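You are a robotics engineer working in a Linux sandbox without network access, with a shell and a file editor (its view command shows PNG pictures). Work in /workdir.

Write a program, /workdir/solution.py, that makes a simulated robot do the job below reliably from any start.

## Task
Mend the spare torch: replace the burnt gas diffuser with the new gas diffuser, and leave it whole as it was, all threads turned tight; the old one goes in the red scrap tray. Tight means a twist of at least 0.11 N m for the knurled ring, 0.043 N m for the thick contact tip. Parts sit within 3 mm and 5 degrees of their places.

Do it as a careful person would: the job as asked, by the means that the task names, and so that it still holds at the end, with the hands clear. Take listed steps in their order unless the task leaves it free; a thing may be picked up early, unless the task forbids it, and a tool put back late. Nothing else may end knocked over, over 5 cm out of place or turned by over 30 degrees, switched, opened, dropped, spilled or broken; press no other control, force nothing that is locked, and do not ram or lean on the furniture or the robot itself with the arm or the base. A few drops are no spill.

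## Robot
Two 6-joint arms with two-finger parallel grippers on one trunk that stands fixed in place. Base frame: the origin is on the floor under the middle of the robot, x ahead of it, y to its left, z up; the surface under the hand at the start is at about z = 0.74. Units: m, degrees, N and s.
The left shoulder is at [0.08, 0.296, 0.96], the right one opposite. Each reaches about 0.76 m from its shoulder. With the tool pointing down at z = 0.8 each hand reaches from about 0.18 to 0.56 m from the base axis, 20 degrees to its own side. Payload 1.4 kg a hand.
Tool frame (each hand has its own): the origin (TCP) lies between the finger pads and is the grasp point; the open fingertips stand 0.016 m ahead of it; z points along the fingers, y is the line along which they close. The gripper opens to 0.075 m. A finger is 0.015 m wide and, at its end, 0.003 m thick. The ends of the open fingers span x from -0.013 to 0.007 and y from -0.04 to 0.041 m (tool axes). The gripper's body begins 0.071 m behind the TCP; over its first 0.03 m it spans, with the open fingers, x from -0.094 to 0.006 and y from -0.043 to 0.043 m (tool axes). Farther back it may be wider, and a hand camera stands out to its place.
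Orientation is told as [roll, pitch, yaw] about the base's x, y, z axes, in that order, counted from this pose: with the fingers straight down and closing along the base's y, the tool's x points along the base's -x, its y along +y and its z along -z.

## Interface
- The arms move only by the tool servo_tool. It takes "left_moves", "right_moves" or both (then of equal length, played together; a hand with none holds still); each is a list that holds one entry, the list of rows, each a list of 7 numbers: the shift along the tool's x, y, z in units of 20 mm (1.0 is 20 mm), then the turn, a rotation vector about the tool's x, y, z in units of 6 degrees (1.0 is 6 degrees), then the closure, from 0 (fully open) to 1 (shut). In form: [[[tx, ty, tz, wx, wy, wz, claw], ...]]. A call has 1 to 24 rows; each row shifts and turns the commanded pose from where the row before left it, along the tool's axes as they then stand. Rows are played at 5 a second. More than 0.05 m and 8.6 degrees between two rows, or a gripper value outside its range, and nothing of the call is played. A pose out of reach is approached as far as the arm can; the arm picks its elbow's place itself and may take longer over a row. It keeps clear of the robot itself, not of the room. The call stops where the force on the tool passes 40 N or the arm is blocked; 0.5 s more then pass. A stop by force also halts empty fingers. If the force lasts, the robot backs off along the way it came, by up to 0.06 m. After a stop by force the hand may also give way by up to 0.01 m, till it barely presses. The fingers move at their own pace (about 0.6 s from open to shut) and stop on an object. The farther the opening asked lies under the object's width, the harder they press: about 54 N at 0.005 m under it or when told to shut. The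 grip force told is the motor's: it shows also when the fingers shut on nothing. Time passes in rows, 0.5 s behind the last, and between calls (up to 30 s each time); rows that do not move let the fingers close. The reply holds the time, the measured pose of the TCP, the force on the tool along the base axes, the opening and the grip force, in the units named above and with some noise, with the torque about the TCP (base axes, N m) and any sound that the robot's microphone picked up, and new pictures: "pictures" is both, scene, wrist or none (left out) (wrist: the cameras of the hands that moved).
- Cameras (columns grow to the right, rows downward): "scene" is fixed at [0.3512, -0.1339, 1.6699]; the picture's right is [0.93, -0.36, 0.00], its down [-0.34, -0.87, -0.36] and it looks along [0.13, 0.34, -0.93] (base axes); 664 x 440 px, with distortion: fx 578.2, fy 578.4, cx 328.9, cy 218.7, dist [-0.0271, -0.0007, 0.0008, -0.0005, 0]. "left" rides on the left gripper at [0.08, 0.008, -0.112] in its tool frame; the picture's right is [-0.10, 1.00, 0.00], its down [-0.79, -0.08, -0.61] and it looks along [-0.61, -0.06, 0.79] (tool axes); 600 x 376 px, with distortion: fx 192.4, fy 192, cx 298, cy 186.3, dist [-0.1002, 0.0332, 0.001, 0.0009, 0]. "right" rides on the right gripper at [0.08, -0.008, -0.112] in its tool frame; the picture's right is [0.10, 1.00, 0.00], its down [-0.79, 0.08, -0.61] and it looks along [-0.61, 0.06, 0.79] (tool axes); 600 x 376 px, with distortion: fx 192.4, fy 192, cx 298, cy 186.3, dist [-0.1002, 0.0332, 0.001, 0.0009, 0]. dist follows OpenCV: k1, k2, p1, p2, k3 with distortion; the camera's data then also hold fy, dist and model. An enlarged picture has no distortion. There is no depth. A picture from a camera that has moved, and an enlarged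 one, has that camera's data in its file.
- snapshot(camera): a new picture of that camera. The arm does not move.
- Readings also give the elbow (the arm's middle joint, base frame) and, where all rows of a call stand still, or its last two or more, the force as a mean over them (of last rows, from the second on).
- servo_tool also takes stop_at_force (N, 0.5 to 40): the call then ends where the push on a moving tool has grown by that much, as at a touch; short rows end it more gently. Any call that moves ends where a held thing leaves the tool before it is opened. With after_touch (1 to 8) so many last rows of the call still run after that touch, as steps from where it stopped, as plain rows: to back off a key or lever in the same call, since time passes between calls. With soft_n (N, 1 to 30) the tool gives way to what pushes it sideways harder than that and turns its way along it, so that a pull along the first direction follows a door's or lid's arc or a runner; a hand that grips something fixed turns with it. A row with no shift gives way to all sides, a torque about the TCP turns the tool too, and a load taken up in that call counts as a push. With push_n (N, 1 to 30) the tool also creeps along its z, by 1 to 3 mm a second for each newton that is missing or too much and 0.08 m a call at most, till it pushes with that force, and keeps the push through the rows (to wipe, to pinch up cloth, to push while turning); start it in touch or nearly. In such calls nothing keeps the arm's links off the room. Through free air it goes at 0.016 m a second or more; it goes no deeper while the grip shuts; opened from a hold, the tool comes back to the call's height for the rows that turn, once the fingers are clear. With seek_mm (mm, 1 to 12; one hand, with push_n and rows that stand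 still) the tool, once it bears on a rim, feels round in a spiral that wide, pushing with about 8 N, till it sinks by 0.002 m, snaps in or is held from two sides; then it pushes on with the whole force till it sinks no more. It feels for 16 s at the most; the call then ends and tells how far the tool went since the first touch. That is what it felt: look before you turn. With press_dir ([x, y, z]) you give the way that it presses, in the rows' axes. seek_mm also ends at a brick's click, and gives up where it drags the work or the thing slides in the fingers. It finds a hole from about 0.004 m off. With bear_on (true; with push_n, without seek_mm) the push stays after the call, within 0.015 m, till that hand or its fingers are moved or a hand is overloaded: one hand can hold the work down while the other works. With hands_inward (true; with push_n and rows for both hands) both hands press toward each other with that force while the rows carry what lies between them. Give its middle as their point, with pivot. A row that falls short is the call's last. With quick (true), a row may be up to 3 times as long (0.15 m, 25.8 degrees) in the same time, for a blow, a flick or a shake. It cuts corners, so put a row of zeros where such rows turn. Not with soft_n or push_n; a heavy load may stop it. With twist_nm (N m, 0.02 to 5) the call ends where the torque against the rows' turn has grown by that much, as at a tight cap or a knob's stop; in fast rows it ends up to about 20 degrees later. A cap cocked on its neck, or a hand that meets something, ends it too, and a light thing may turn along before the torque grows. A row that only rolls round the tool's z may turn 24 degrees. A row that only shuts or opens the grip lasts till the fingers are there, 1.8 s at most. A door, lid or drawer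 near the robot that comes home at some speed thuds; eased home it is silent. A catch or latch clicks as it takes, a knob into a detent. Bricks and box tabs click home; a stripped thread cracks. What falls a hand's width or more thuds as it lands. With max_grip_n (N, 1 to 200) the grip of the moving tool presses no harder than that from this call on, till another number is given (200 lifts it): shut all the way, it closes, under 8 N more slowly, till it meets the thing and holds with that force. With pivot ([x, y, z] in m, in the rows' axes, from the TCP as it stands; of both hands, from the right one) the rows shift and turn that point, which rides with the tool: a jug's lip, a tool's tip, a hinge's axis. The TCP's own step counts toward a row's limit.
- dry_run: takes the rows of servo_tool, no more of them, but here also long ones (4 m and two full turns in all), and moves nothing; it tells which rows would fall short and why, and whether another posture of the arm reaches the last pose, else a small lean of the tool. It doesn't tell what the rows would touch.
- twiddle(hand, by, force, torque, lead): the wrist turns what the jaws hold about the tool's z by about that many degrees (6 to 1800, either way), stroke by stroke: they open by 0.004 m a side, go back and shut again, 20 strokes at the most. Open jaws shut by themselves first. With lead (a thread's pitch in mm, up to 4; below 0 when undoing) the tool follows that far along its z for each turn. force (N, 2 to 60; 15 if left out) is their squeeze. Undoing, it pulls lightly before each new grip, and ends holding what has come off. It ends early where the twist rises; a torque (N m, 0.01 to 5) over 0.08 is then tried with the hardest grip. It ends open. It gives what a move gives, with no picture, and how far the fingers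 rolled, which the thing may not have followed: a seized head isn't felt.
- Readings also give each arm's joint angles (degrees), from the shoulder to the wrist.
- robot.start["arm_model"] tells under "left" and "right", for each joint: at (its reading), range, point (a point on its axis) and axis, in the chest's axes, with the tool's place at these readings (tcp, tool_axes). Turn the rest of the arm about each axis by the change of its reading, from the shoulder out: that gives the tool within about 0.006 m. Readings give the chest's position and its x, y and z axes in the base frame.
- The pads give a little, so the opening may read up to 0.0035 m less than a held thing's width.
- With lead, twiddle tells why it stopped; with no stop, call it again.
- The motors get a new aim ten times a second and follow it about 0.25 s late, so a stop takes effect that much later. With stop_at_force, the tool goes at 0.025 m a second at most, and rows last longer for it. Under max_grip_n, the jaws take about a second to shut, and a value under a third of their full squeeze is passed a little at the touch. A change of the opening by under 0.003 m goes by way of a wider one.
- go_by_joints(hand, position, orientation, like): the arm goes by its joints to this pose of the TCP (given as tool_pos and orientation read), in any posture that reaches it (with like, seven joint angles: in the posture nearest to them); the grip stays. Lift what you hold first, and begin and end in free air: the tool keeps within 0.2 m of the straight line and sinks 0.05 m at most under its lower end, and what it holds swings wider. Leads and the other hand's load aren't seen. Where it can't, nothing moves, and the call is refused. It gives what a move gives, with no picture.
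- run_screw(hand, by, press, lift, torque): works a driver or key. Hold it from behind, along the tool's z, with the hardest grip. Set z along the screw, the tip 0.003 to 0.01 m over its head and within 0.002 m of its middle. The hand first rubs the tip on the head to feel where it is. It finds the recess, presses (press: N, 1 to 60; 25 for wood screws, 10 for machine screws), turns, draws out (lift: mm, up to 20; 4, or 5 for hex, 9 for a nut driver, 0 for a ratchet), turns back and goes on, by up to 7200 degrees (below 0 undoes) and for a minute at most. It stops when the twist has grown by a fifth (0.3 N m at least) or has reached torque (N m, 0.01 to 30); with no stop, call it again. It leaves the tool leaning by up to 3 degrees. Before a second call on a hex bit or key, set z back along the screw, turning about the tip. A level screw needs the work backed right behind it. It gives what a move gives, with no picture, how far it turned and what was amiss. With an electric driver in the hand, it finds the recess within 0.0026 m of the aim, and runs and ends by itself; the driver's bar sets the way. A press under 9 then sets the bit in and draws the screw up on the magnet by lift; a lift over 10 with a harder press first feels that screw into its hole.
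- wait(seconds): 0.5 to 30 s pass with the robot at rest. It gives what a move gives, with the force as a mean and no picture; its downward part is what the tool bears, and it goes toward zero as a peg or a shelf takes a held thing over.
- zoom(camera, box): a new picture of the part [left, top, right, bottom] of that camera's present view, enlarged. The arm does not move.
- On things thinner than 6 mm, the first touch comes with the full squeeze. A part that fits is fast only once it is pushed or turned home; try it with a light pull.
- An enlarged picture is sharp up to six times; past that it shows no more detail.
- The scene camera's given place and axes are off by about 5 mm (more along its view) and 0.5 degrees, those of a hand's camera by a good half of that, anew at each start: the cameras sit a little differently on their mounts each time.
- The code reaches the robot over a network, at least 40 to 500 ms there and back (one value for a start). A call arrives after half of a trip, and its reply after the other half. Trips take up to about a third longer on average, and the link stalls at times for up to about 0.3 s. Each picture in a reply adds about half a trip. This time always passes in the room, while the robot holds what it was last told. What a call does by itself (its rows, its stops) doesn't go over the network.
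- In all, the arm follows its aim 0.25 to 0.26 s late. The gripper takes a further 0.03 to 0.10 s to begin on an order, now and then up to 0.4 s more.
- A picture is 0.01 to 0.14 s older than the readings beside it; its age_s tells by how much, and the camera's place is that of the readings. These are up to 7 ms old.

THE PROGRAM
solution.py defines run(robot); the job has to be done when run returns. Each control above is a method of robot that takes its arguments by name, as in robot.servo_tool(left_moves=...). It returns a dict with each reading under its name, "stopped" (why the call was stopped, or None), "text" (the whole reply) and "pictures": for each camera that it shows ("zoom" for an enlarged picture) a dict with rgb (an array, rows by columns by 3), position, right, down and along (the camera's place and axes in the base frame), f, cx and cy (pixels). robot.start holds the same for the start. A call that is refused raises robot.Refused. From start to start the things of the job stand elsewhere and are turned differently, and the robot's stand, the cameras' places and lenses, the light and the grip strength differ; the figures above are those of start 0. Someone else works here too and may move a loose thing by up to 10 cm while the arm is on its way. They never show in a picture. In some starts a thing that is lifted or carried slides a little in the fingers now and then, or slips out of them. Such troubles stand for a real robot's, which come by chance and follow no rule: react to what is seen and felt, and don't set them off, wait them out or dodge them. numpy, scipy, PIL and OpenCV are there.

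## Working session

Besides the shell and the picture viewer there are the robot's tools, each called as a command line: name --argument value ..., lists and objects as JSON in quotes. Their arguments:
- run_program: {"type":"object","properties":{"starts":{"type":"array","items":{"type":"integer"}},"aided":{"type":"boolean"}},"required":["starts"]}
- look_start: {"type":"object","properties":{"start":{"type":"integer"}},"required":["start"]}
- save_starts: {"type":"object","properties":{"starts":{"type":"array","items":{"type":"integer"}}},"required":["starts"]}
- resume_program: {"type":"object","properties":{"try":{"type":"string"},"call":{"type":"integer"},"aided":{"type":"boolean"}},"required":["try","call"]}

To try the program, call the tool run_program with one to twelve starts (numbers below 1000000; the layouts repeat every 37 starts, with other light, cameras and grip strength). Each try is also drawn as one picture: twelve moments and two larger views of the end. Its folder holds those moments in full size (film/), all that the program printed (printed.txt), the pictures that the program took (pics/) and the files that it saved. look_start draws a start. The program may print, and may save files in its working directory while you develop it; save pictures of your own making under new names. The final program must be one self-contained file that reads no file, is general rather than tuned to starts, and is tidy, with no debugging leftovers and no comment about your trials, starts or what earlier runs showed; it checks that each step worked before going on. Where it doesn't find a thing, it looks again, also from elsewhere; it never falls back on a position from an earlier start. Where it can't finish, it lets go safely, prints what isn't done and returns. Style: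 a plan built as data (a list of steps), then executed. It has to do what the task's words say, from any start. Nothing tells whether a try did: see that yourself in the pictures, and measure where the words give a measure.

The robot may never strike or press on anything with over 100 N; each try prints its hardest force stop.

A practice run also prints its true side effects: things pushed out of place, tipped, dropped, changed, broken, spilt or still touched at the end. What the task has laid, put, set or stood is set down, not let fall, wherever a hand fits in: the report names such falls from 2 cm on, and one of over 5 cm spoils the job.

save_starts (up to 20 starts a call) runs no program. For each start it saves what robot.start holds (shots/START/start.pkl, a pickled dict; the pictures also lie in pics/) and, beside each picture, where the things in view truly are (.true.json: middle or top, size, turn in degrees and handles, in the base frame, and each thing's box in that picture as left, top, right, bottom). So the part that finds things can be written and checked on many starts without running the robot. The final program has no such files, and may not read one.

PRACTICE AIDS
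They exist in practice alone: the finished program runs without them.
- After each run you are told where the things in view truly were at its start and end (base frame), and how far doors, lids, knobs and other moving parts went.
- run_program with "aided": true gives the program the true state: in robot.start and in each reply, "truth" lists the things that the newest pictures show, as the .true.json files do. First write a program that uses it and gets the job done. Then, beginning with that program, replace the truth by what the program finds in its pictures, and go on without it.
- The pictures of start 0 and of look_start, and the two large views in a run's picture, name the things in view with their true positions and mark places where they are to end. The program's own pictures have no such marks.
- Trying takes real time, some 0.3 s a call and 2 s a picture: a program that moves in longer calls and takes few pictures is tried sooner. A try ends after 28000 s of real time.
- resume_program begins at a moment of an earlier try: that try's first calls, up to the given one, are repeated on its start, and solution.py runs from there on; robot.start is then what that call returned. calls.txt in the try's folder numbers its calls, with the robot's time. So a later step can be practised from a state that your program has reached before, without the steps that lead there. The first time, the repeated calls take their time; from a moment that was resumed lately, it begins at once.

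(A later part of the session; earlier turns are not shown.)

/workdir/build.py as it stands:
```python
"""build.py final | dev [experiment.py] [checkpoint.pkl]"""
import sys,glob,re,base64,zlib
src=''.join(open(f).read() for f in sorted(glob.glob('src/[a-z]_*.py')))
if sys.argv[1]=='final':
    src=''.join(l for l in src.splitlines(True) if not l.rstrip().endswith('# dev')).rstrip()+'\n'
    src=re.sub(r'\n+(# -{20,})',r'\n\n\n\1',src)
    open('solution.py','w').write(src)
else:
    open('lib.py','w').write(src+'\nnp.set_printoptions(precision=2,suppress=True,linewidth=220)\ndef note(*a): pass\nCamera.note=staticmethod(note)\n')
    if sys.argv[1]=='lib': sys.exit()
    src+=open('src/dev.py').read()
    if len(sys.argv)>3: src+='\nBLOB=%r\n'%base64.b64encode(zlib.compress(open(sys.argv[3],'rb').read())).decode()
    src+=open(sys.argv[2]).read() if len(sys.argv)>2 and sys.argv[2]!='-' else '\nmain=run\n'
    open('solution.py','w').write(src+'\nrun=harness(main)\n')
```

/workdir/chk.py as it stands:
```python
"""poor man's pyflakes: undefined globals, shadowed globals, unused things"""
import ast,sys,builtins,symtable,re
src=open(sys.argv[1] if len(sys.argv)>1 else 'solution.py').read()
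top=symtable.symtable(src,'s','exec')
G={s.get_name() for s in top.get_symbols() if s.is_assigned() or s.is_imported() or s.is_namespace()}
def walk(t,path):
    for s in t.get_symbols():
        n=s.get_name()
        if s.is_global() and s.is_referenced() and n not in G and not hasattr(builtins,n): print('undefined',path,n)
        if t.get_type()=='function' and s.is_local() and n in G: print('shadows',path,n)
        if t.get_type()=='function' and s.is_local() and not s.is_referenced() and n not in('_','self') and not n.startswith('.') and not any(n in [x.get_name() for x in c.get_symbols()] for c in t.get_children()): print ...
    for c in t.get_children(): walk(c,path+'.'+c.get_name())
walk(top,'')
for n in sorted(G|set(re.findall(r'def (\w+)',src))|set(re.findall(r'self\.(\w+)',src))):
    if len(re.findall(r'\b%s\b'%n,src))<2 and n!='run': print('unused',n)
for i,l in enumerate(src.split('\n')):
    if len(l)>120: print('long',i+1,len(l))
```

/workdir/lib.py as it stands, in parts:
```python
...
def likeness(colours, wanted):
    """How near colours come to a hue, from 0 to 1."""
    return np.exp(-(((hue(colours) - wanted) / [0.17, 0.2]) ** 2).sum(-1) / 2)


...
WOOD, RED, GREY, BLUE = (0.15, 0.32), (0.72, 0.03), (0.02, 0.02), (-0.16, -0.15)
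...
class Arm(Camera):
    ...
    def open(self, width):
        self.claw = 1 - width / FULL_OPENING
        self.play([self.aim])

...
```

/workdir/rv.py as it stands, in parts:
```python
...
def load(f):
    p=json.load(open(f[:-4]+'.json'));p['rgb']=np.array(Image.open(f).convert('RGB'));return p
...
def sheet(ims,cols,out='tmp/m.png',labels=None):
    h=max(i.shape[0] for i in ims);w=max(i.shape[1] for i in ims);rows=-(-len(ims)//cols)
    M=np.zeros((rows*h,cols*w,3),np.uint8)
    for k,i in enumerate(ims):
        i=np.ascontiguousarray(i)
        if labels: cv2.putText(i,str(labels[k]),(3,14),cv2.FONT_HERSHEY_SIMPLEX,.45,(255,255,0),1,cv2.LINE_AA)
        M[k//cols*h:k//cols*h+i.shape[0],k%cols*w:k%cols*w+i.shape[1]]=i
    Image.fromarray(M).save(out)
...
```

```bash
cd /workdir && cp -r src src_033 && python3 build.py final && python3 chk.py; wc -l solution.py; awk 'length>120' solution.py; grep -n -i "# dev\|note(\|tell(\|truth\|open(\|pickle\|traceback" solution.py; cat src/b_view.py
```

```text
unused local .slopes step
unused local .slopes here
unused local .outline z
unused local .outline to_wood
unused local .fit_fingers opening
unused local .fit_fingers model
unused local .solid_edges a
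unused local .Arm.follow times
unused local .Arm.locate ways
1750 solution.py
673:    def note(self, joint, angle, direction, lag):
815:    def open(self, width):
845:            self.friction.note(j, self.joints[j], way[j], self.aim[j] - self.joints[j])
1202:        self.open(self.part.width + GAPE)
1470:        hand.open(part.width + GAPE)
1583:            hand.open(part.width + GAPE)

# ---------------------------------------------------------------- pictures

class View:
    """A picture with its camera: `told` is the pose that came with it, `pose` that on the bench."""

    def __init__(self, picture):
        self.rgb = np.asarray(picture["rgb"], np.float32)
        self.size = np.array(self.rgb.shape[1::-1])
        self.focal = np.array([picture["f"], picture.get("fy", picture["f"])])
        self.centre = np.array([picture["cx"], picture["cy"]])
        self.dist = np.array(picture.get("dist", np.zeros(5)), float)
        u, _, vt = np.linalg.svd(np.array([picture[k] for k in ("right", "down", "along")]).T)
        self.told = frame(u @ vt, picture["position"])
        self.pose = self.told

    def project(self, points, camera=None):
        seen = carry(inverse(self.pose if camera is None else camera), points)
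        x, y = np.moveaxis(np.clip(seen[..., :2] / np.maximum(seen[..., 2:], 1e-4), -4, 4), -1, 0)
        k1, k2, p1, p2, k3 = self.dist
        r = x * x + y * y
        gain = 1 + r * (k1 + r * (k2 + r * k3))
        return np.stack([x * gain + 2 * p1 * x * y + p2 * (r + 2 * x * x),
                         y * gain + p1 * (r + 2 * y * y) + 2 * p2 * x * y], -1) * self.focal + self.centre

    def shows(self, pixels, margin=3):
        return ((pixels >= margin) & (pixels <= self.size - 1 - margin)).all(-1)

    def sample(self, pixels, image=None):
        grid = np.asarray(pixels, np.float32)
        return cv2.remap(self.rgb if image is None else image, grid[..., 0], grid[..., 1],
                         cv2.INTER_LINEAR, borderMode=cv2.BORDER_REPLICATE)

    def colours(self, grid):
        """The colours of a grid of points; black where they are out of view."""
        pixels = self.project(grid)
        return self.sample(pixels) * self.shows(pixels)[..., None]

    def normals(self, points, along, across):
        """Pixels of edge points, and the edges' normals there, on the side of `across`."""
        pixels = self.project(points)
        normal = unit((self.project(points + 1e-4 * along) - pixels)[:, ::-1] * [-1, 1])
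        side = ((self.project(points + 1e-4 * across) - pixels) * normal).sum(1)
        return pixels, normal * np.where(side < 0, -1, 1)[:, None]

    def profiles(self, pixels, normal, reach):
        """Colours along the normals in steps of half a pixel: offsets, colours, whether in view."""
        offsets = np.arange(-reach, reach + 0.01, 0.5)
        line = pixels[:, None] + offsets[:, None] * normal[:, None]
        aside = (normal[:, ::-1] * [-1, 1])[:, None]
        return offsets, sum(self.sample(line + k * aside) for k in (-1, 0, 1)) / 3, self.shows(line)


def level_grid(area, height, cell):
    xs, ys = (np.arange(low, high + cell / 2, cell) for low, high in (area[:2], area[2:]))
    return np.stack(np.meshgrid(xs, ys, [height], indexing="ij"), -1)[:, :, 0]


def hue(colours):
    """Log ratios red to green and green to blue, which shadows hardly change."""
    return -np.diff(np.log(np.maximum(colours, 0) + 8), axis=-1)


def likeness(colours, wanted):
    """How near colours come to a hue, from 0 to 1."""
    return np.exp(-(((hue(colours) - wanted) / [0.17, 0.2]) ** 2).sum(-1) / 2)


def best_peaks(offsets, slope, score):
    """Per profile, the offset of the best-scoring peak of the slope, and its score."""
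    peak = (slope >= np.roll(slope, 1, 1)) & (slope > np.roll(slope, -1, 1))
    score = np.where(peak, score, 0)
    k = score.argmax(1).clip(1, len(offsets) - 2)
    a, b, c = (slope[np.arange(len(k)), k + d] for d in (-1, 0, 1))
    return offsets[k] + np.clip(0.25 * (a - c) / np.minimum(a - 2 * b + c, -1e-6), -0.5, 0.5), score.max(1)


def fit_edges(pixels_of, values, spread, found, normal, weight, scale):
    """Robust fit of model edges to found ones, under a prior of zero mean and covariance `spread`.

    Returns the values, their covariance and the misses in pixels."""
    prior = np.linalg.inv(spread)
    for soften in (2.0, 1.4, 1.0, 1.0):
        miss = ((found - pixels_of(values)) * normal).sum(1)
        lever = slopes(lambda v: (pixels_of(v) * normal).sum(1), values)
        trust = weight / (1 + (miss / (scale * soften)) ** 2) ** 2
        covariance = np.linalg.inv(lever.T @ (lever * trust[:, None]) + prior)
        values = values + covariance @ (lever.T @ (trust * miss) - prior @ values)
    return values, covariance, ((found - pixels_of(values)) * normal).sum(1)


# ---------------------------------------------------------------- the board and the torch's plate

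BOARD = (-0.052, 0.188, -0.31, 0.31)
PLATE = (-0.0445, 0.0647, -0.0697, 0.0697)
HOLE = np.array([-0.0173, 0.1356, 0.012])
PLATE_TOP = 0.0118
HOLE_BOTTOM = 0.004
TABLE = -0.01
BEVEL = 0.0008
WOOD, RED, GREY, BLUE = (0.15, 0.32), (0.72, 0.03), (0.02, 0.02), (-0.16, -0.15)


def inside(area, points):
    x, y = points[..., 0], points[..., 1]
    return (area[0] < x) & (x < area[1]) & (area[2] < y) & (y < area[3])


def floor_under(points):
    floor = np.array(points, float)
    in_hole = np.linalg.norm((floor - HOLE)[..., :2], axis=-1) < 0.005
    floor[..., 2] = np.select([in_hole, inside(PLATE, floor), inside(BOARD, floor)], [HOLE_BOTTOM, PLATE_TOP, 0], TABLE)
    return floor


def outline(eye):
    """Points on the edges of board and plate, with the way to the wood, and what each one is."""
    rows = []
    for on_plate, (x0, x1, y0, y1), counts in ((0, BOARD, (80, 30)), (1, PLATE, (36, 28))):
        sides = (((x0, y0), (x0, y1), (-1, 0), counts[0]), ((x1, y0), (x1, y1), (1, 0), counts[0]),
                 ((x0, y0), (x1, y0), (0, -1), counts[1]), ((x0, y1), (x1, y1), (0, 1), counts[1]))
        for start, end, outward, count in sides:
            faces_eye = np.dot(outward, eye[:2] - start) > 0
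            z = on_plate * (0.0006 if faces_eye else PLATE_TOP) - BEVEL
            to_wood = np.multiply(outward, 1 if on_plate else -1)
            rows += [(*xy, z, *to_wood, 0, on_plate, faces_eye) for xy in np.linspace(start, end, count + 2)[1:-1]]
    rows = np.array(rows)
    return rows[:, :3], rows[:, 3:6], rows[:, 6] > 0, rows[:, 7] > 0


def wood_hue(view):
    """Hue of the board in this picture."""
    colours = view.colours(level_grid(BOARD, 0.0, 0.01))
    colours = colours[likeness(colours, WOOD) > 0.4]
    if len(colours) < 20:
        return WOOD
    return np.median(hue(colours[colours[:, 1] >= np.median(colours[:, 1])]), 0)


def fit_outline(view, plate, spread, reaches, values=np.zeros(9)):
    """Fits camera and plate to the edges of the wood; sets view.pose.

    The nine values are a twist of the camera and a change of the plate's x, y and yaw.
    Returns them, their covariance and how many edge points fit on the board and on the plate."""
    camera = view.pose
    for reach in reaches:
        view.pose = nudged(camera, values)
        wood = wood_hue(view)
        model, to_wood, on_plate, faces_eye = outline(view.pose[:3, 3])

        def points_of(v):
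            x, y, yaw = plate + v[6:]
            return np.where(on_plate[:, None], carry(pose([x, y, 0], yaw), model), model)

        pixels, normal = view.normals(points_of(values), np.cross(to_wood, UP), to_wood)
        offsets, colours, shown = view.profiles(pixels, normal, reach + 4)
        slope = 2 * ndimage.gaussian_filter1d(colours[..., 0], 1.4, axis=1, order=1)
        colours = ndimage.uniform_filter1d(colours, 3, axis=1)
        like_wood = likeness(colours, wood)
        drop = np.roll(colours[..., 0], 4, 1) / (np.roll(colours[..., 0], -4, 1) + 1)
        ends = np.where((faces_eye & ~on_plate)[:, None], drop < 0.75,
                        (np.roll(like_wood, 6, 1) < 0.4) | ((drop < 0.55) & ~faces_eye[:, None]))
        good = shown & ends & (np.roll(like_wood, -6, 1) > 0.5) & (slope > 3) & (abs(offsets) <= reach)
        offset, score = best_peaks(offsets, slope, good * np.minimum(slope, 15) / (1 + 2 * (offsets / reach) ** 2))
        weight = (score > 0) * np.where(faces_eye & on_plate, 0.05, 1.0)
        values, covariance, miss = fit_edges(lambda v: view.project(points_of(v), nudged(camera, v)), values, spread,
                                             pixels + offset[:, None] * normal, normal, weight, max(0.6, reach / 4))
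    view.pose = nudged(camera, values)
    return values, covariance, np.bincount(on_plate[(score > 0) & (abs(miss) < 0.7)], minlength=2)


# ---------------------------------------------------------------- the fingers

FINGER = MM * np.array([(6.22, 12.23, -23.5), (5.79, 7.71, -11.59), (5.77, 3.05, 14.96), (6.47, 1.91, 15.12),
                        (4.99, 0.11, 15.8), (-5.26, 0.11, 15.68), (-18.88, 0.1, 0.61)])


def fit_fingers(view, mount, opening):
    """The camera's true pose in the tool frame, from the fingers' outline against the wood."""
    model = np.vstack([np.c_[np.linspace(a, b, n + 2)[1:-1], np.tile(unit(b - a), (n, 1))]
                       for a, b, n in zip(FINGER, FINGER[1:], (6, 10, 1, 2, 6, 8))])
    points = np.vstack([(model[:, :3] + [0, opening / 2, 0]) * [1, side, 1] for side in (-1, 1)])
    along = np.vstack([model[:, 3:] * [1, side, 1] * side for side in (-1, 1)])
    spread = np.diag([0.005] * 3 + [0.25] * 3) ** 2

    def edges(values):
        view.pose = nudged(mount, values)
        return view.normals(points, along, np.cross(points - view.pose[:3, 3], along))

    def contrast(values):
        pixels, normal = edges(values)
        inner, outer = view.sample(np.array([pixels - 4 * normal, pixels + 4 * normal]))[..., 0]
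        return np.log((outer + 8) / (inner + 8)).clip(-1, 1).sum()

    steps = np.arange(-0.010, 0.0101, 0.0008)
    values = max((np.r_[mount[:3, :3] @ shift, 0, 0, 0]
                  for shift in itertools.product(steps, steps, (-0.008, -0.004, 0, 0.004, 0.008))), key=contrast)
    for reach in (10, 5, 3):
        pixels, normal = edges(values)
        offsets, colours, shown = view.profiles(pixels, normal, reach)
        slope = 2 * ndimage.gaussian_filter1d(colours[..., 0], 1.5, axis=1, order=1)
        offset, score = best_peaks(offsets, slope, slope * shown * (slope > 8))
        values, _, miss = fit_edges(lambda v: view.project(points, nudged(mount, v)), values, spread,
                                    pixels + offset[:, None] * normal, normal, 2.0 * (score > 0), reach / 2.5)
    if ((score > 0) & (abs(miss) < 1.2)).sum() < 34:
        raise Trouble("the fingers do not show clearly in the hand's camera")
    return nudged(mount, values)
```

run_program --starts '[20,21,22,23,24,25,26,27,28,29,30,31]' --aided false

```text
start 20: the program ran to its end; ended at 1038 s after 647 calls; force stops 0; side effects: none; picture: runs/034_start20/film.png
truly, at the start (base frame, m): new gas diffuser middle [0.417, 0.082, 0.751], turned 92.0 degrees; thick contact tip middle [0.502, 0.15, 0.852], turned -90.0 degrees; copper nozzle middle [0.502, 0.15, 0.831], turned -90.0 degrees; scrap top [0.437, -0.051, 0.752], turned -165.0 degrees; red scrap tray middle [0.436, -0.051, 0.761], turned -165.0 degrees; spare torch neck middle [0.555, 0.15, 0.795], turned -90.0 degrees; torch parts board middle [0.57, 0.15, 0.751], turned -90.0 degrees
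truly, at the end (base frame, m): new gas diffuser middle [0.502, 0.15, 0.814], turned 93.0 degrees; thick contact tip middle [0.502, 0.15, 0.852], turned -31.0 degrees; copper nozzle middle [0.5, 0.151, 0.831], turned -93.0 degrees; burnt gas diffuser middle [0.433, -0.052, 0.763], turned -114.0 degrees; scrap top [0.435, -0.051, 0.752], turned -166.0 degrees
Could not pull the nozzle off yet: the nozzle has slid in the fingers.
The torch is mended.

start 21: the program ran to its end; ended at 1168 s after 758 calls; force stops 0; side effects: none; picture: runs/034_start21/film.png
truly, at the start (base frame, m): new gas diffuser middle [0.392, -0.014, 0.751], turned -14.0 degrees; thick contact tip middle [0.502, 0.05, 0.852], turned -90.0 degrees; copper nozzle middle [0.502, 0.05, 0.831], turned -90.0 degrees; scrap top [0.51, -0.185, 0.754], turned -90.0 degrees; red scrap tray middle [0.51, -0.185, 0.762], turned -90.0 degrees; spare torch neck middle [0.555, 0.05, 0.795], turned -90.0 degrees; torch parts board middle [0.57, 0.05, 0.751], turned -90.0 degrees
truly, at the end (base frame, m): new gas diffuser middle [0.5, 0.05, 0.814], turned 1.0 degrees; thick contact tip middle [0.501, 0.05, 0.852], turned -32.0 degrees; copper nozzle middle [0.501, 0.05, 0.831], turned -91.0 degrees; burnt gas diffuser middle [0.508, -0.186, 0.765], turned -148.0 degrees; scrap top [0.51, -0.185, 0.754], turned -90.0 degrees
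The torch is mended.

start 22: the program ran to its end; ended at 1041 s after 620 calls; force stops 0; side effects: none; picture: runs/034_start22/film.png
truly, at the start (base frame, m): new gas diffuser middle [0.357, 0.06, 0.751], turned 38.0 degrees; copper nozzle middle [0.452, 0.1, 0.831], turned -90.0 degrees; scrap top [0.46, -0.135, 0.754], turned -90.0 degrees; spare torch neck middle [0.504, 0.1, 0.795], turned -90.0 degrees; red scrap tray middle [0.46, -0.135, 0.762], turned -90.0 degrees; torch parts board middle [0.52, 0.1, 0.751], turned -90.0 degrees
truly, at the end (base frame, m): new gas diffuser middle [0.452, 0.101, 0.814], turned 49.0 degrees; thick contact tip middle [0.451, 0.1, 0.852], turned -29.0 degrees; copper nozzle middle [0.451, 0.1, 0.831], turned -90.0 degrees; burnt gas diffuser middle [0.462, -0.14, 0.765], turned -112.0 degrees; scrap top [0.46, -0.135, 0.754], turned -90.0 degrees
Could not start the knurled ring on its thread yet: the knurled ring is not where it was.
The torch is mended.

start 23: the program ran to its end; ended at 1049 s after 599 calls; force stops 0; side effects: none; picture: runs/034_start23/film.png
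truly, at the start (base frame, m): new gas diffuser middle [0.36, 0.106, 0.751], turned 41.0 degrees; thick contact tip middle [0.452, 0.1, 0.852], turned -90.0 degrees; copper nozzle middle [0.452, 0.1, 0.831], turned -90.0 degrees; scrap top [0.46, -0.135, 0.754], turned -90.0 degrees; red scrap tray middle [0.46, -0.135, 0.762], turned -90.0 degrees; spare torch neck middle [0.504, 0.1, 0.795], turned -90.0 degrees; torch parts board middle [0.52, 0.1, 0.751], turned -90.0 degrees
truly, at the end (base frame, m): new gas diffuser middle [0.452, 0.1, 0.814], turned 45.0 degrees; thick contact tip middle [0.452, 0.1, 0.852], turned -35.0 degrees; copper nozzle middle [0.452, 0.1, 0.831], turned -91.0 degrees; burnt gas diffuser middle [0.461, -0.136, 0.765], turned -112.0 degrees; scrap top [0.46, -0.135, 0.754], turned -90.0 degrees
The torch is mended.

start 24: the program ran to its end; ended at 976 s after 639 calls; force stops 0; side effects: none; picture: runs/034_start24/film.png
truly, at the start (base frame, m): new gas diffuser middle [0.409, -0.004, 0.751], turned -143.0 degrees; thick contact tip middle [0.502, 0.1, 0.852], turned -90.0 degrees; copper nozzle middle [0.502, 0.1, 0.831], turned -90.0 degrees; scrap top [0.5, -0.104, 0.754], turned -91.0 degrees; spare torch neck middle [0.555, 0.1, 0.795], turned -90.0 degrees; red scrap tray middle [0.5, -0.104, 0.762], turned -91.0 degrees; torch parts board middle [0.57, 0.1, 0.751], turned -90.0 degrees
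truly, at the end (base frame, m): new gas diffuser middle [0.501, 0.1, 0.814], turned -130.0 degrees; thick contact tip middle [0.501, 0.1, 0.852], turned -29.0 degrees; copper nozzle middle [0.501, 0.1, 0.831], turned -93.0 degrees; burnt gas diffuser middle [0.5, -0.107, 0.765], turned -108.0 degrees; scrap top [0.5, -0.104, 0.754], turned -91.0 degrees
The torch is mended.

start 25: the program ran to its end; ended at 1154 s after 610 calls; force stops 0; side effects: none; picture: runs/034_start25/film.png
truly, at the start (base frame, m): new gas diffuser middle [0.367, 0.071, 0.751], turned -144.0 degrees; thick contact tip middle [0.452, 0.1, 0.852], turned -90.0 degrees; copper nozzle middle [0.452, 0.1, 0.831], turned -90.0 degrees; scrap top [0.46, -0.135, 0.754], turned -90.0 degrees; spare torch neck middle [0.504, 0.1, 0.795], turned -90.0 degrees; red scrap tray middle [0.46, -0.135, 0.762], turned -90.0 degrees; torch parts board middle [0.52, 0.1, 0.751], turned -90.0 degrees
truly, at the end (base frame, m): new gas diffuser middle [0.452, 0.1, 0.814], turned -138.0 degrees; thick contact tip middle [0.452, 0.1, 0.852], turned -29.0 degrees; copper nozzle middle [0.451, 0.101, 0.831], turned -90.0 degrees; burnt gas diffuser middle [0.461, -0.137, 0.765], turned -111.0 degrees; scrap top [0.46, -0.135, 0.754], turned -90.0 degrees
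Could not start the knurled ring on its thread yet: the knurled ring is not where it was.
The torch is mended.

start 26: the program ran to its end; ended at 1144 s after 719 calls; force stops 0; side effects: none; picture: runs/034_start26/film.png
truly, at the start (base frame, m): new gas diffuser middle [0.517, -0.048, 0.761], turned 43.0 degrees; thick contact tip middle [0.452, 0.1, 0.852], turned -90.0 degrees; copper nozzle middle [0.452, 0.1, 0.831], turned -90.0 degrees; scrap top [0.372, -0.062, 0.75], turned -96.0 degrees; red scrap tray middle [0.371, -0.062, 0.759], turned -96.0 degrees; spare torch neck middle [0.505, 0.1, 0.795], turned -90.0 degrees; torch parts board middle [0.52, 0.1, 0.751], turned -90.0 degrees
truly, at the end (base frame, m): thick contact tip middle [0.452, 0.1, 0.852], turned -34.0 degrees; copper nozzle middle [0.452, 0.1, 0.831], turned -90.0 degrees; burnt gas diffuser middle [0.366, -0.064, 0.761], turned -113.0 degrees; scrap top [0.37, -0.062, 0.75], turned -95.0 degrees
Could not start the contact tip in its thread yet: the contact tip has slid in the fingers.
The torch is mended.

start 27: the program ran to its end; ended at 841 s after 576 calls; force stops 0; side effects: none; picture: runs/034_start27/film.png
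truly, at the start (base frame, m): new gas diffuser middle [0.377, -0.03, 0.751], turned 61.0 degrees; thick contact tip middle [0.452, 0.15, 0.852], turned -90.0 degrees; copper nozzle middle [0.452, 0.15, 0.831], turned -90.0 degrees; scrap top [0.517, -0.02, 0.754], turned 18.0 degrees; spare torch neck middle [0.505, 0.15, 0.795], turned -90.0 degrees; red scrap tray middle [0.517, -0.02, 0.762], turned 18.0 degrees; torch parts board middle [0.52, 0.15, 0.751], turned -90.0 degrees
truly, at the end (base frame, m): new gas diffuser middle [0.452, 0.15, 0.814], turned 45.0 degrees; thick contact tip middle [0.451, 0.15, 0.852], turned -32.0 degrees; copper nozzle middle [0.452, 0.149, 0.831], turned -92.0 degrees; burnt gas diffuser middle [0.518, -0.018, 0.765], turned -104.0 degrees; scrap top [0.517, -0.02, 0.754], turned 18.0 degrees
The torch is mended.

start 28: the program ran to its end; ended at 865 s after 594 calls; force stops 0; side effects: none; picture: runs/034_start28/film.png
truly, at the start (base frame, m): new gas diffuser middle [0.369, 0.096, 0.751], turned 162.0 degrees; thick contact tip middle [0.452, 0.1, 0.852], turned -90.0 degrees; copper nozzle middle [0.452, 0.1, 0.831], turned -90.0 degrees; scrap top [0.477, -0.08, 0.754], turned 149.0 degrees; spare torch neck middle [0.505, 0.1, 0.795], turned -90.0 degrees; red scrap tray middle [0.477, -0.08, 0.762], turned 149.0 degrees; torch parts board middle [0.52, 0.1, 0.751], turned -90.0 degrees
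truly, at the end (base frame, m): new gas diffuser middle [0.451, 0.1, 0.814], turned 169.0 degrees; thick contact tip middle [0.451, 0.1, 0.852], turned -31.0 degrees; copper nozzle middle [0.452, 0.1, 0.832], turned -90.0 degrees; burnt gas diffuser middle [0.479, -0.081, 0.765], turned -106.0 degrees; scrap top [0.477, -0.08, 0.754], turned 149.0 degrees
The torch is mended.

start 29: the program ran to its end; ended at 1230 s after 735 calls; force stops 0; side effects: none; picture: runs/034_start29/film.png
truly, at the start (base frame, m): new gas diffuser middle [0.342, -0.021, 0.751], turned -128.0 degrees; thick contact tip middle [0.452, 0.1, 0.852], turned -90.0 degrees; copper nozzle middle [0.452, 0.1, 0.831], turned -90.0 degrees; scrap top [0.519, -0.055, 0.754], turned 57.0 degrees; spare torch neck middle [0.505, 0.1, 0.795], turned -90.0 degrees; torch parts board middle [0.52, 0.1, 0.751], turned -90.0 degrees; red scrap tray middle [0.519, -0.055, 0.762], turned 57.0 degrees
truly, at the end (base frame, m): new gas diffuser middle [0.451, 0.1, 0.814], turned -107.0 degrees; thick contact tip middle [0.451, 0.101, 0.852], turned -33.0 degrees; copper nozzle middle [0.45, 0.101, 0.831], turned -40.0 degrees; burnt gas diffuser middle [0.522, -0.056, 0.765], turned -103.0 degrees; scrap top [0.519, -0.055, 0.754], turned 57.0 degrees
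Could not press the nozzle on yet: a move ended early (stopped in row 11 (left hand): the held thing left the tool; the commanded pose is now the measured one).
Could not press the nozzle on yet: a move ended early (stopped in row 10 (left hand): the held thing left the tool; the commanded pose is now the measured one).
The torch is mended.

start 30: the program ran to its end; ended at 909 s after 623 calls; force stops 0; side effects: none; picture: runs/034_start30/film.png
truly, at the start (base frame, m): new gas diffuser middle [0.383, -0.095, 0.751], turned 93.0 degrees; thick contact tip middle [0.452, 0.1, 0.852], turned -90.0 degrees; copper nozzle middle [0.452, 0.1, 0.831], turned -90.0 degrees; scrap top [0.493, -0.09, 0.754], turned 153.0 degrees; red scrap tray middle [0.493, -0.09, 0.762], turned 153.0 degrees; spare torch neck middle [0.505, 0.1, 0.795], turned -90.0 degrees; torch parts board middle [0.52, 0.1, 0.751], turned -90.0 degrees
truly, at the end (base frame, m): new gas diffuser middle [0.452, 0.099, 0.814], turned 67.0 degrees; thick contact tip middle [0.452, 0.1, 0.852], turned -39.0 degrees; copper nozzle middle [0.452, 0.1, 0.832], turned -93.0 degrees; burnt gas diffuser middle [0.496, -0.092, 0.765], turned -106.0 degrees; scrap top [0.493, -0.09, 0.754], turned 153.0 degrees
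The torch is mended.

start 31: the program ran to its end; ended at 833 s after 421 calls; force stops 0; side effects: none; picture: runs/034_start31/film.png
truly, at the start (base frame, m): new gas diffuser middle [0.57, 0.011, 0.761], turned 122.0 degrees; thick contact tip middle [0.502, 0.15, 0.852], turned -90.0 degrees; copper nozzle middle [0.502, 0.15, 0.831], turned -90.0 degrees; scrap top [0.51, -0.085, 0.754], turned -90.0 degrees; spare torch neck middle [0.555, 0.15, 0.795], turned -90.0 degrees; red scrap tray middle [0.51, -0.085, 0.762], turned -90.0 degrees; torch parts board middle [0.57, 0.15, 0.751], turned -90.0 degrees
truly, at the end (base frame, m): new gas diffuser middle [0.57, 0.011, 0.761], turned 122.0 degrees; knurled ring middle [0.402, 0.229, 0.746], turned -62.0 degrees; thick contact tip middle [0.485, 0.286, 0.773], turned -13.0 degrees; copper nozzle middle [0.393, 0.41, 0.783], turned -55.0 degrees; burnt gas diffuser middle [0.509, -0.09, 0.765], turned -122.0 degrees; scrap top [0.51, -0.085, 0.754], turned -90.0 degrees
Could not put the burnt diffuser in the scrap tray yet: the tray is not where it was.
Could not put the burnt diffuser in the scrap tray yet: the tray is not where it was.
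Could not slide the new diffuser on yet: the new diffuser is not where it was.
Could not slide the new diffuser on yet: the new diffuser is not where it was.
Could not slide the new diffuser on yet: the new diffuser is not where it was.
Could not slide the new diffuser on yet: the new diffuser is not where it was.
Could not slide the new diffuser on yet: the new diffuser is not where it was.
Could not slide the new diffuser on yet: the new diffuser is not where it was.
Could not slide the new diffuser on yet: the new diffuser is not where it was.
Could not slide the new diffuser on yet: the new diffuser is not where it was.
Not done: slide the new diffuser on; start the knurled ring on its thread; tighten the knurled ring; start the contact tip in its thread; tighten the contact tip; press the nozzle on; see that the burnt diffuser is still in the tray; take the hands clear.
```

```bash
cd /workdir && ls runs/034_start31/pics | grep png | tail -40 | tr '\n' ' '; python3 - <<'E'
import glob,numpy as np,cv2
from PIL import Image
from rv import sheet
fs=sorted(glob.glob('runs/034_start31/pics/*.png'),key=lambda f:int(f.split('/')[-1].split('_')[0]))
sel=fs[-12:]
sheet([cv2.resize(np.array(Image.open(f).convert('RGB')),(420,270)) for f in sel],4,labels=[f.split('/')[-1] for f in sel])
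E
```

```text
345_zoom.png 347_zoom.png 349_zoom.png 352_zoom.png 354_zoom.png 355_zoom.png 360_zoom.png 361_zoom.png 368_zoom.png 373_zoom.png 379_zoom.png 381_zoom.png 385_zoom.png 386_zoom.png 392_zoom.png 394_zoom.png 398_zoom.png 399_zoom.png 404_zoom.png 406_zoom.png 411_zoom.png 412_zoom.png 417_zoom.png 419_zoom.png 423_zoom.png 424_zoom.png 430_zoom.png 432_zoom.png 436_zoom.png 437_zoom.png 442_zoom.png 444_zoom.png 449_zoom.png 450_zoom.png 455_zoom.png 457_zoom.png 461_zoom.png 462_zoom.png 468_zoom.png 470_zoom.png 
```

View /workdir/tmp/m.png

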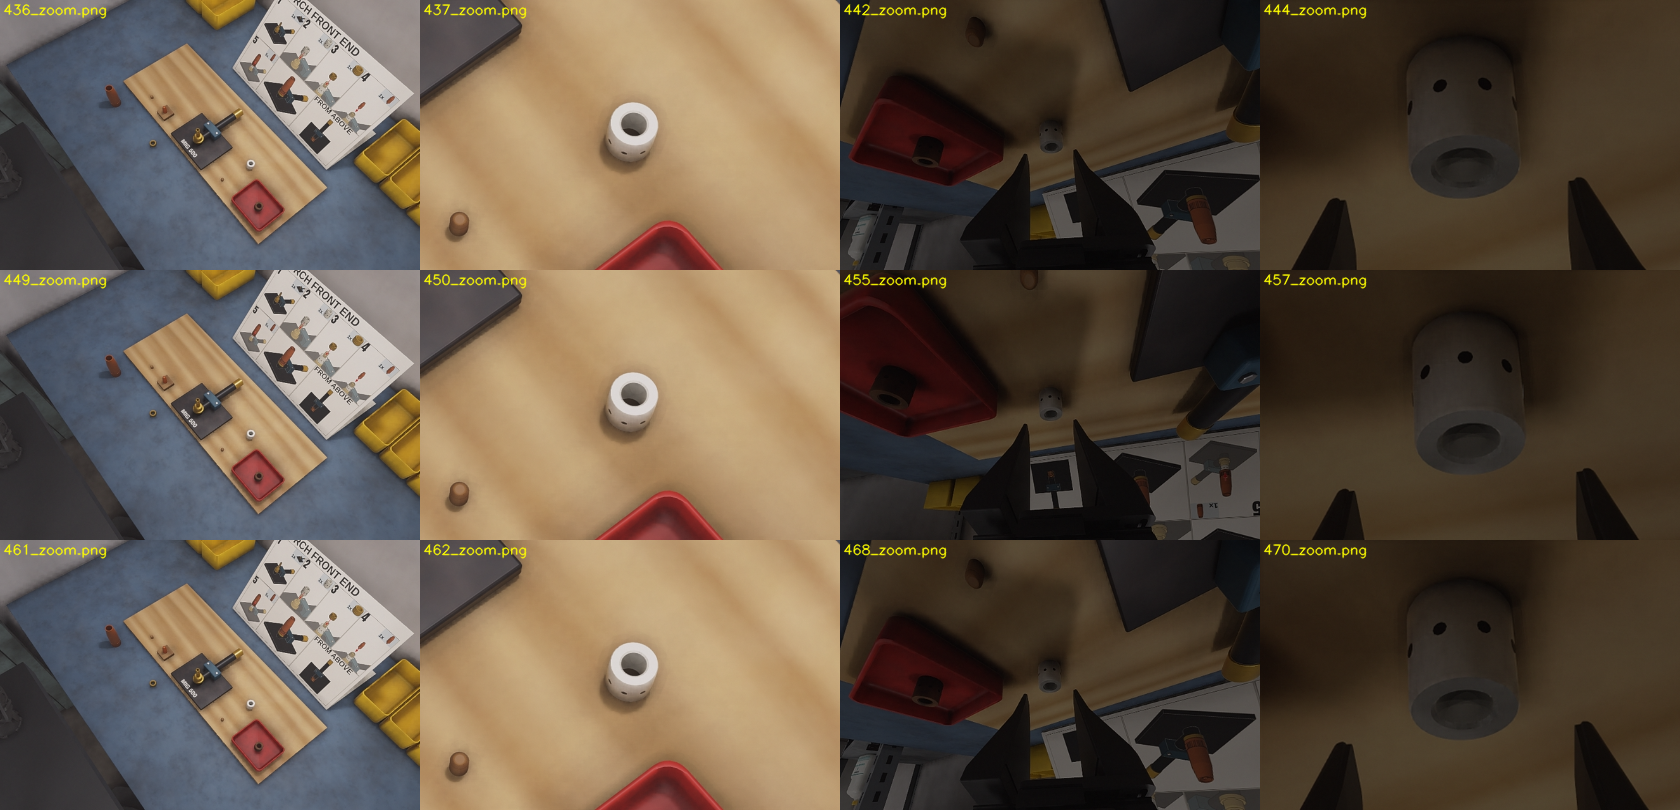

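```bash
cd /workdir && python3 build.py lib && cat > tmp/bright.py <<'E'
import sys;sys.path.insert(0,'/workdir')
from rv import *
import re
def wood(im):
    c=im.reshape(-1,3)[::7].astype(float);c=c[likeness(c,WOOD)>.4]
    return np.percentile(c[:,1],[25,50,75,90]).round() if len(c)>200 else None
fs=sorted(glob.glob('runs/034_start31/pics/*.png'),key=lambda f:int(f.split('/')[-1].split('_')[0]))
for f in fs[:12]+fs[-62:-28]:
    p=load(f);print(f[-13:],np.round(p['position'],2),p['rgb'].shape,wood(p['rgb']),p['rgb'].mean().round())
E
python3 tmp/bright.py; python3 - <<'E'
import numpy as np
from PIL import Image
im=np.array(Image.open('/workdir/runs/034_start31/pics/470_zoom.png').convert('RGB'));h,w,_=im.shape;print(im[int(h*.4),int(w*.48)])
E
```

```text
000_scene.png [ 0.28 -0.17  1.66] (440, 664, 3) [124. 138. 152. 163.] 108.0
/000_left.png [0.24 0.24 1.1 ] (376, 600, 3) [32. 55. 65. 71.] 42.0
000_right.png [ 0.19 -0.06  1.1 ] (376, 600, 3) [ 91. 102. 148. 167.] 92.0
/006_zoom.png [ 0.28 -0.17  1.66] (441, 664, 3) [129. 143. 156. 165.] 108.0
/007_zoom.png [ 0.28 -0.17  1.66] (441, 664, 3) [129. 143. 156. 165.] 108.0
/008_zoom.png [ 0.28 -0.17  1.66] (441, 664, 3) [129. 144. 156. 165.] 108.0
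/009_zoom.png [ 0.28 -0.17  1.66] (441, 664, 3) [144. 155. 165. 170.] 143.0
/015_zoom.png [0.36 0.33 1.01] (377, 600, 3) [55. 58. 63. 67.] 45.0
/016_zoom.png [0.36 0.33 1.01] (377, 600, 3) [48. 54. 60. 64.] 35.0
/021_zoom.png [0.37 0.13 1.01] (377, 600, 3) [52. 60. 66. 71.] 43.0
/027_zoom.png [0.42 0.3  1.01] (377, 600, 3) [42. 50. 56. 61.] 35.0
/030_zoom.png [0.4  0.2  0.98] (377, 600, 3) [50. 55. 61. 66.] 40.0
/278_zoom.png [0.42 0.01 0.88] (377, 600, 3) [46. 74. 78. 82.] 32.0
/283_zoom.png [0.28 0.1  0.84] (377, 600, 3) [20. 55. 67. 73.] 37.0
/284_zoom.png [0.28 0.1  0.84] (377, 600, 3) [10. 11. 22. 42.] 35.0
/291_zoom.png [0.28 0.1  0.85] (377, 600, 3) [19. 58. 69. 75.] 37.0
/292_zoom.png [0.28 0.1  0.85] (377, 600, 3) [ 9. 10. 11. 13.] 34.0
/296_zoom.png [ 0.28 -0.17  1.66] (441, 664, 3) [129. 143. 156. 165.] 108.0
/297_zoom.png [ 0.28 -0.17  1.66] (441, 664, 3) [ 70.  78. 161. 166.] 104.0
/303_zoom.png [0.28 0.1  0.85] (377, 600, 3) [14. 47. 58. 63.] 31.0
/305_zoom.png [0.28 0.1  0.85] (377, 600, 3) [10. 11. 13. 15.] 36.0
/307_zoom.png [0.28 0.1  0.82] (377, 600, 3) [17. 53. 67. 72.] 36.0
/309_zoom.png [0.28 0.1  0.82] (377, 600, 3) [17. 54. 68. 74.] 37.0
/312_zoom.png [0.28 0.1  0.82] (377, 600, 3) [16. 50. 63. 70.] 35.0
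/314_zoom.png [0.28 0.1  0.84] (377, 600, 3) [19. 53. 65. 71.] 36.0
/315_zoom.png [0.28 0.1  0.84] (377, 600, 3) [ 9. 10. 13. 39.] 34.0
/320_zoom.png [0.41 0.01 0.87] (377, 600, 3) [43. 53. 58. 61.] 37.0
/321_zoom.png [0.41 0.01 0.87] (377, 600, 3) [10. 75. 81. 83.] 29.0
/326_zoom.png [0.28 0.1  0.84] (377, 600, 3) [17. 52. 64. 70.] 35.0
/327_zoom.png [0.28 0.1  0.84] (377, 600, 3) [ 7.  8.  9. 32.] 28.0
/333_zoom.png [0.28 0.1  0.85] (377, 600, 3) [17. 54. 65. 71.] 34.0
/334_zoom.png [0.28 0.1  0.85] (377, 600, 3) [ 9. 10. 11. 12.] 32.0
/339_zoom.png [ 0.28 -0.17  1.66] (441, 664, 3) [129. 143. 156. 165.] 108.0
/340_zoom.png [ 0.28 -0.17  1.66] (441, 664, 3) [ 72. 136. 161. 166.] 105.0
/345_zoom.png [0.23 0.02 0.84] (377, 600, 3) [20. 52. 59. 68.] 36.0
/347_zoom.png [0.23 0.02 0.84] (377, 600, 3) [10. 15. 24. 27.] 36.0
/349_zoom.png [0.23 0.02 0.81] (377, 600, 3) [18. 49. 59. 67.] 34.0
/352_zoom.png [0.23 0.02 0.82] (377, 600, 3) [17. 44. 56. 63.] 33.0
/354_zoom.png [0.23 0.02 0.83] (377, 600, 3) [22. 55. 63. 73.] 39.0
/355_zoom.png [0.23 0.02 0.83] (377, 600, 3) [10. 24. 67. 75.] 35.0
/360_zoom.png [ 0.38 -0.05  0.87] (377, 600, 3) [43. 58. 65. 69.] 41.0
/361_zoom.png [ 0.38 -0.05  0.87] (377, 600, 3) [13. 60. 65. 70.] 29.0
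/368_zoom.png [ 0.38 -0.05  0.86] (377, 600, 3) [37. 54. 60. 64.] 37.0
/373_zoom.png [ 0.28 -0.17  1.66] (441, 664, 3) [129. 144. 156. 165.] 108.0
/379_zoom.png [0.46 0.08 0.86] (377, 600, 3) [40. 49. 60. 66.] 40.0
/381_zoom.png [0.46 0.08 0.86] (377, 600, 3) [34. 50. 58. 62.] 44.0
[48 41 35]
```

```bash
cd /workdir && ls shots | tr '\n' ' '; cat > tmp/bright2.py <<'E'
import sys;sys.path.insert(0,'/workdir')
from rv import *
import re
def wood(im):
    c=im.reshape(-1,3)[::5].astype(float);c=c[(likeness(c,WOOD)>.3)&(c[:,1]>25)]
    return np.percentile(c[:,1],85).round() if len(c)>200 else -1
seen={}
for d in glob.glob('runs/*_start*')+glob.glob('shots/*'):
    n=int(re.findall(r'\d+',d)[-1])
    if n in seen: continue
    fs=[glob.glob(d+'/pics/000_%s.png'%c) for c in ('scene','left','right')]
    if all(fs): seen[n]=[wood(np.array(Image.open(f[0]).convert('RGB'))) for f in fs]
print(len(seen))
for k,c in enumerate(('scene','left','right')):
    v=sorted((int(x[k]),n) for n,x in seen.items());print(c,v[:10],v[len(v)//2],v[-5:])
E
python3 tmp/bright2.py
```

```text
0 1 10 11 12 13 14 15 16 17 18 19 2 3 4 5 6 7 8 9 72
scene [(130, 43), (145, 42), (149, 120), (150, 47), (153, 55), (155, 12), (156, 78), (157, 77), (157, 80), (160, 18)] (175, 20) [(207, 125), (209, 15), (210, 3), (211, 75), (213, 0)]
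left [(64, 31), (134, 55), (136, 13), (144, 80), (145, 20), (149, 1), (149, 39), (149, 44), (149, 45), (152, 17)] (170, 22) [(194, 111), (199, 51), (200, 130), (204, 77), (226, 27)]
right [(143, 30), (151, 31), (153, 14), (156, 17), (156, 29), (156, 118), (157, 41), (162, 6), (162, 76), (163, 25)] (181, 111) [(211, 150), (212, 74), (216, 81), (219, 47), (221, 49)]
```

save_starts --starts '[370,371,372,373,374,375,376,377,378,379,380,381,382,383,384,385,386,387,388,389]'

```text
shots/370: start.pkl, pics/000_scene.true.json, pics/000_right.true.json, pics/000_left.true.json
shots/371: start.pkl, pics/000_scene.true.json, pics/000_right.true.json, pics/000_left.true.json
shots/372: start.pkl, pics/000_scene.true.json, pics/000_right.true.json, pics/000_left.true.json
shots/373: start.pkl, pics/000_scene.true.json, pics/000_right.true.json, pics/000_left.true.json
shots/374: start.pkl, pics/000_scene.true.json, pics/000_right.true.json, pics/000_left.true.json
shots/375: start.pkl, pics/000_scene.true.json, pics/000_right.true.json, pics/000_left.true.json
shots/376: start.pkl, pics/000_scene.true.json, pics/000_right.true.json, pics/000_left.true.json
shots/377: start.pkl, pics/000_scene.true.json, pics/000_right.true.json, pics/000_left.true.json
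shots/378: start.pkl, pics/000_scene.true.json, pics/000_right.true.json, pics/000_left.true.json
shots/379: start.pkl, pics/000_scene.true.json, pics/000_right.true.json, pics/000_left.true.json
shots/380: start.pkl, pics/000_scene.true.json, pics/000_right.true.json, pics/000_left.true.json
shots/381: start.pkl, pics/000_scene.true.json, pics/000_right.true.json, pics/000_left.true.json
shots/382: start.pkl, pics/000_scene.true.json, pics/000_right.true.json, pics/000_left.true.json
shots/383: start.pkl, pics/000_scene.true.json, pics/000_right.true.json, pics/000_left.true.json
shots/384: start.pkl, pics/000_scene.true.json, pics/000_right.true.json, pics/000_left.true.json
shots/385: start.pkl, pics/000_scene.true.json, pics/000_right.true.json, pics/000_left.true.json
shots/386: start.pkl, pics/000_scene.true.json, pics/000_right.true.json, pics/000_left.true.json
shots/387: start.pkl, pics/000_scene.true.json, pics/000_right.true.json, pics/000_left.true.json
shots/388: start.pkl, pics/000_scene.true.json, pics/000_right.true.json, pics/000_left.true.json
shots/389: start.pkl, pics/000_scene.true.json, pics/000_right.true.json, pics/000_left.true.json
```

```bash
du -sh /workdir/shots; df -h /workdir | tail -1
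```

```text
122M	/workdir/shots
/dev/vda        252G  8.2G   73G  11% /
```

save_starts --starts '[390,391,392,393,394,395,396,397,398,399,400,401,407,408,409,410,411,412,413,414]'

```text
shots/390: start.pkl, pics/000_scene.true.json, pics/000_right.true.json, pics/000_left.true.json
shots/391: start.pkl, pics/000_scene.true.json, pics/000_right.true.json, pics/000_left.true.json
shots/392: start.pkl, pics/000_scene.true.json, pics/000_right.true.json, pics/000_left.true.json
shots/393: start.pkl, pics/000_scene.true.json, pics/000_right.true.json, pics/000_left.true.json
shots/394: start.pkl, pics/000_scene.true.json, pics/000_right.true.json, pics/000_left.true.json
shots/395: start.pkl, pics/000_scene.true.json, pics/000_right.true.json, pics/000_left.true.json
shots/396: start.pkl, pics/000_scene.true.json, pics/000_right.true.json, pics/000_left.true.json
shots/397: start.pkl, pics/000_scene.true.json, pics/000_right.true.json, pics/000_left.true.json
shots/398: start.pkl, pics/000_scene.true.json, pics/000_right.true.json, pics/000_left.true.json
shots/399: start.pkl, pics/000_scene.true.json, pics/000_right.true.json, pics/000_left.true.json
shots/400: start.pkl, pics/000_scene.true.json, pics/000_right.true.json, pics/000_left.true.json
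shots/401: start.pkl, pics/000_scene.true.json, pics/000_right.true.json, pics/000_left.true.json
shots/407: start.pkl, pics/000_scene.true.json, pics/000_right.true.json, pics/000_left.true.json
shots/408: start.pkl, pics/000_scene.true.json, pics/000_right.true.json, pics/000_left.true.json
shots/409: start.pkl, pics/000_scene.true.json, pics/000_right.true.json, pics/000_left.true.json
shots/410: start.pkl, pics/000_scene.true.json, pics/000_right.true.json, pics/000_left.true.json
shots/411: start.pkl, pics/000_scene.true.json, pics/000_right.true.json, pics/000_left.true.json
shots/412: start.pkl, pics/000_scene.true.json, pics/000_right.true.json, pics/000_left.true.json
shots/413: start.pkl, pics/000_scene.true.json, pics/000_right.true.json, pics/000_left.true.json
shots/414: start.pkl, pics/000_scene.true.json, pics/000_right.true.json, pics/000_left.true.json
```

save_starts --starts '[415,416,417,418,419,420,421,422,423,424,425,426,427,428,429,430,431,432,433,434]'

```text
shots/415: start.pkl, pics/000_scene.true.json, pics/000_right.true.json, pics/000_left.true.json
shots/416: start.pkl, pics/000_scene.true.json, pics/000_right.true.json, pics/000_left.true.json
shots/417: start.pkl, pics/000_scene.true.json, pics/000_right.true.json, pics/000_left.true.json
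shots/418: start.pkl, pics/000_scene.true.json, pics/000_right.true.json, pics/000_left.true.json
shots/419: start.pkl, pics/000_scene.true.json, pics/000_right.true.json, pics/000_left.true.json
shots/420: start.pkl, pics/000_scene.true.json, pics/000_right.true.json, pics/000_left.true.json
shots/421: start.pkl, pics/000_scene.true.json, pics/000_right.true.json, pics/000_left.true.json
shots/422: start.pkl, pics/000_scene.true.json, pics/000_right.true.json, pics/000_left.true.json
shots/423: start.pkl, pics/000_scene.true.json, pics/000_right.true.json, pics/000_left.true.json
shots/424: start.pkl, pics/000_scene.true.json, pics/000_right.true.json, pics/000_left.true.json
shots/425: start.pkl, pics/000_scene.true.json, pics/000_right.true.json, pics/000_left.true.json
shots/426: start.pkl, pics/000_scene.true.json, pics/000_right.true.json, pics/000_left.true.json
shots/427: start.pkl, pics/000_scene.true.json, pics/000_right.true.json, pics/000_left.true.json
shots/428: start.pkl, pics/000_scene.true.json, pics/000_right.true.json, pics/000_left.true.json
shots/429: start.pkl, pics/000_scene.true.json, pics/000_right.true.json, pics/000_left.true.json
shots/430: start.pkl, pics/000_scene.true.json, pics/000_right.true.json, pics/000_left.true.json
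shots/431: start.pkl, pics/000_scene.true.json, pics/000_right.true.json, pics/000_left.true.json
shots/432: start.pkl, pics/000_scene.true.json, pics/000_right.true.json, pics/000_left.true.json
shots/433: start.pkl, pics/000_scene.true.json, pics/000_right.true.json, pics/000_left.true.json
shots/434: start.pkl, pics/000_scene.true.json, pics/000_right.true.json, pics/000_left.true.json
```

save_starts --starts '[444,445,446,447,448,449,450,451,452,453,454,455,456,457,458,459,460,461,462,463]'

```text
shots/444: start.pkl, pics/000_scene.true.json, pics/000_right.true.json, pics/000_left.true.json
shots/445: start.pkl, pics/000_scene.true.json, pics/000_right.true.json, pics/000_left.true.json
shots/446: start.pkl, pics/000_scene.true.json, pics/000_right.true.json, pics/000_left.true.json
shots/447: start.pkl, pics/000_scene.true.json, pics/000_right.true.json, pics/000_left.true.json
shots/448: start.pkl, pics/000_scene.true.json, pics/000_right.true.json, pics/000_left.true.json
shots/449: start.pkl, pics/000_scene.true.json, pics/000_right.true.json, pics/000_left.true.json
shots/450: start.pkl, pics/000_scene.true.json, pics/000_right.true.json, pics/000_left.true.json
shots/451: start.pkl, pics/000_scene.true.json, pics/000_right.true.json, pics/000_left.true.json
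shots/452: start.pkl, pics/000_scene.true.json, pics/000_right.true.json, pics/000_left.true.json
shots/453: start.pkl, pics/000_scene.true.json, pics/000_right.true.json, pics/000_left.true.json
shots/454: start.pkl, pics/000_scene.true.json, pics/000_right.true.json, pics/000_left.true.json
shots/455: start.pkl, pics/000_scene.true.json, pics/000_right.true.json, pics/000_left.true.json
shots/456: start.pkl, pics/000_scene.true.json, pics/000_right.true.json, pics/000_left.true.json
shots/457: start.pkl, pics/000_scene.true.json, pics/000_right.true.json, pics/000_left.true.json
shots/458: start.pkl, pics/000_scene.true.json, pics/000_right.true.json, pics/000_left.true.json
shots/459: start.pkl, pics/000_scene.true.json, pics/000_right.true.json, pics/000_left.true.json
shots/460: start.pkl, pics/000_scene.true.json, pics/000_right.true.json, pics/000_left.true.json
shots/461: start.pkl, pics/000_scene.true.json, pics/000_right.true.json, pics/000_left.true.json
shots/462: start.pkl, pics/000_scene.true.json, pics/000_right.true.json, pics/000_left.true.json
shots/463: start.pkl, pics/000_scene.true.json, pics/000_right.true.json, pics/000_left.true.json
```

save_starts --starts '[464,465,466,467,468,469,470,471,472,473,474,475,481,482,483,484,485,486,487,488]'

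```text
shots/464: start.pkl, pics/000_scene.true.json, pics/000_right.true.json, pics/000_left.true.json
shots/465: start.pkl, pics/000_scene.true.json, pics/000_right.true.json, pics/000_left.true.json
shots/466: start.pkl, pics/000_scene.true.json, pics/000_right.true.json, pics/000_left.true.json
shots/467: start.pkl, pics/000_scene.true.json, pics/000_right.true.json, pics/000_left.true.json
shots/468: start.pkl, pics/000_scene.true.json, pics/000_right.true.json, pics/000_left.true.json
shots/469: start.pkl, pics/000_scene.true.json, pics/000_right.true.json, pics/000_left.true.json
shots/470: start.pkl, pics/000_scene.true.json, pics/000_right.true.json, pics/000_left.true.json
shots/471: start.pkl, pics/000_scene.true.json, pics/000_right.true.json, pics/000_left.true.json
shots/472: start.pkl, pics/000_scene.true.json, pics/000_right.true.json, pics/000_left.true.json
shots/473: start.pkl, pics/000_scene.true.json, pics/000_right.true.json, pics/000_left.true.json
shots/474: start.pkl, pics/000_scene.true.json, pics/000_right.true.json, pics/000_left.true.json
shots/475: start.pkl, pics/000_scene.true.json, pics/000_right.true.json, pics/000_left.true.json
shots/481: start.pkl, pics/000_scene.true.json, pics/000_right.true.json, pics/000_left.true.json
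shots/482: start.pkl, pics/000_scene.true.json, pics/000_right.true.json, pics/000_left.true.json
shots/483: start.pkl, pics/000_scene.true.json, pics/000_right.true.json, pics/000_left.true.json
shots/484: start.pkl, pics/000_scene.true.json, pics/000_right.true.json, pics/000_left.true.json
shots/485: start.pkl, pics/000_scene.true.json, pics/000_right.true.json, pics/000_left.true.json
shots/486: start.pkl, pics/000_scene.true.json, pics/000_right.true.json, pics/000_left.true.json
shots/487: start.pkl, pics/000_scene.true.json, pics/000_right.true.json, pics/000_left.true.json
shots/488: start.pkl, pics/000_scene.true.json, pics/000_right.true.json, pics/000_left.true.json
```

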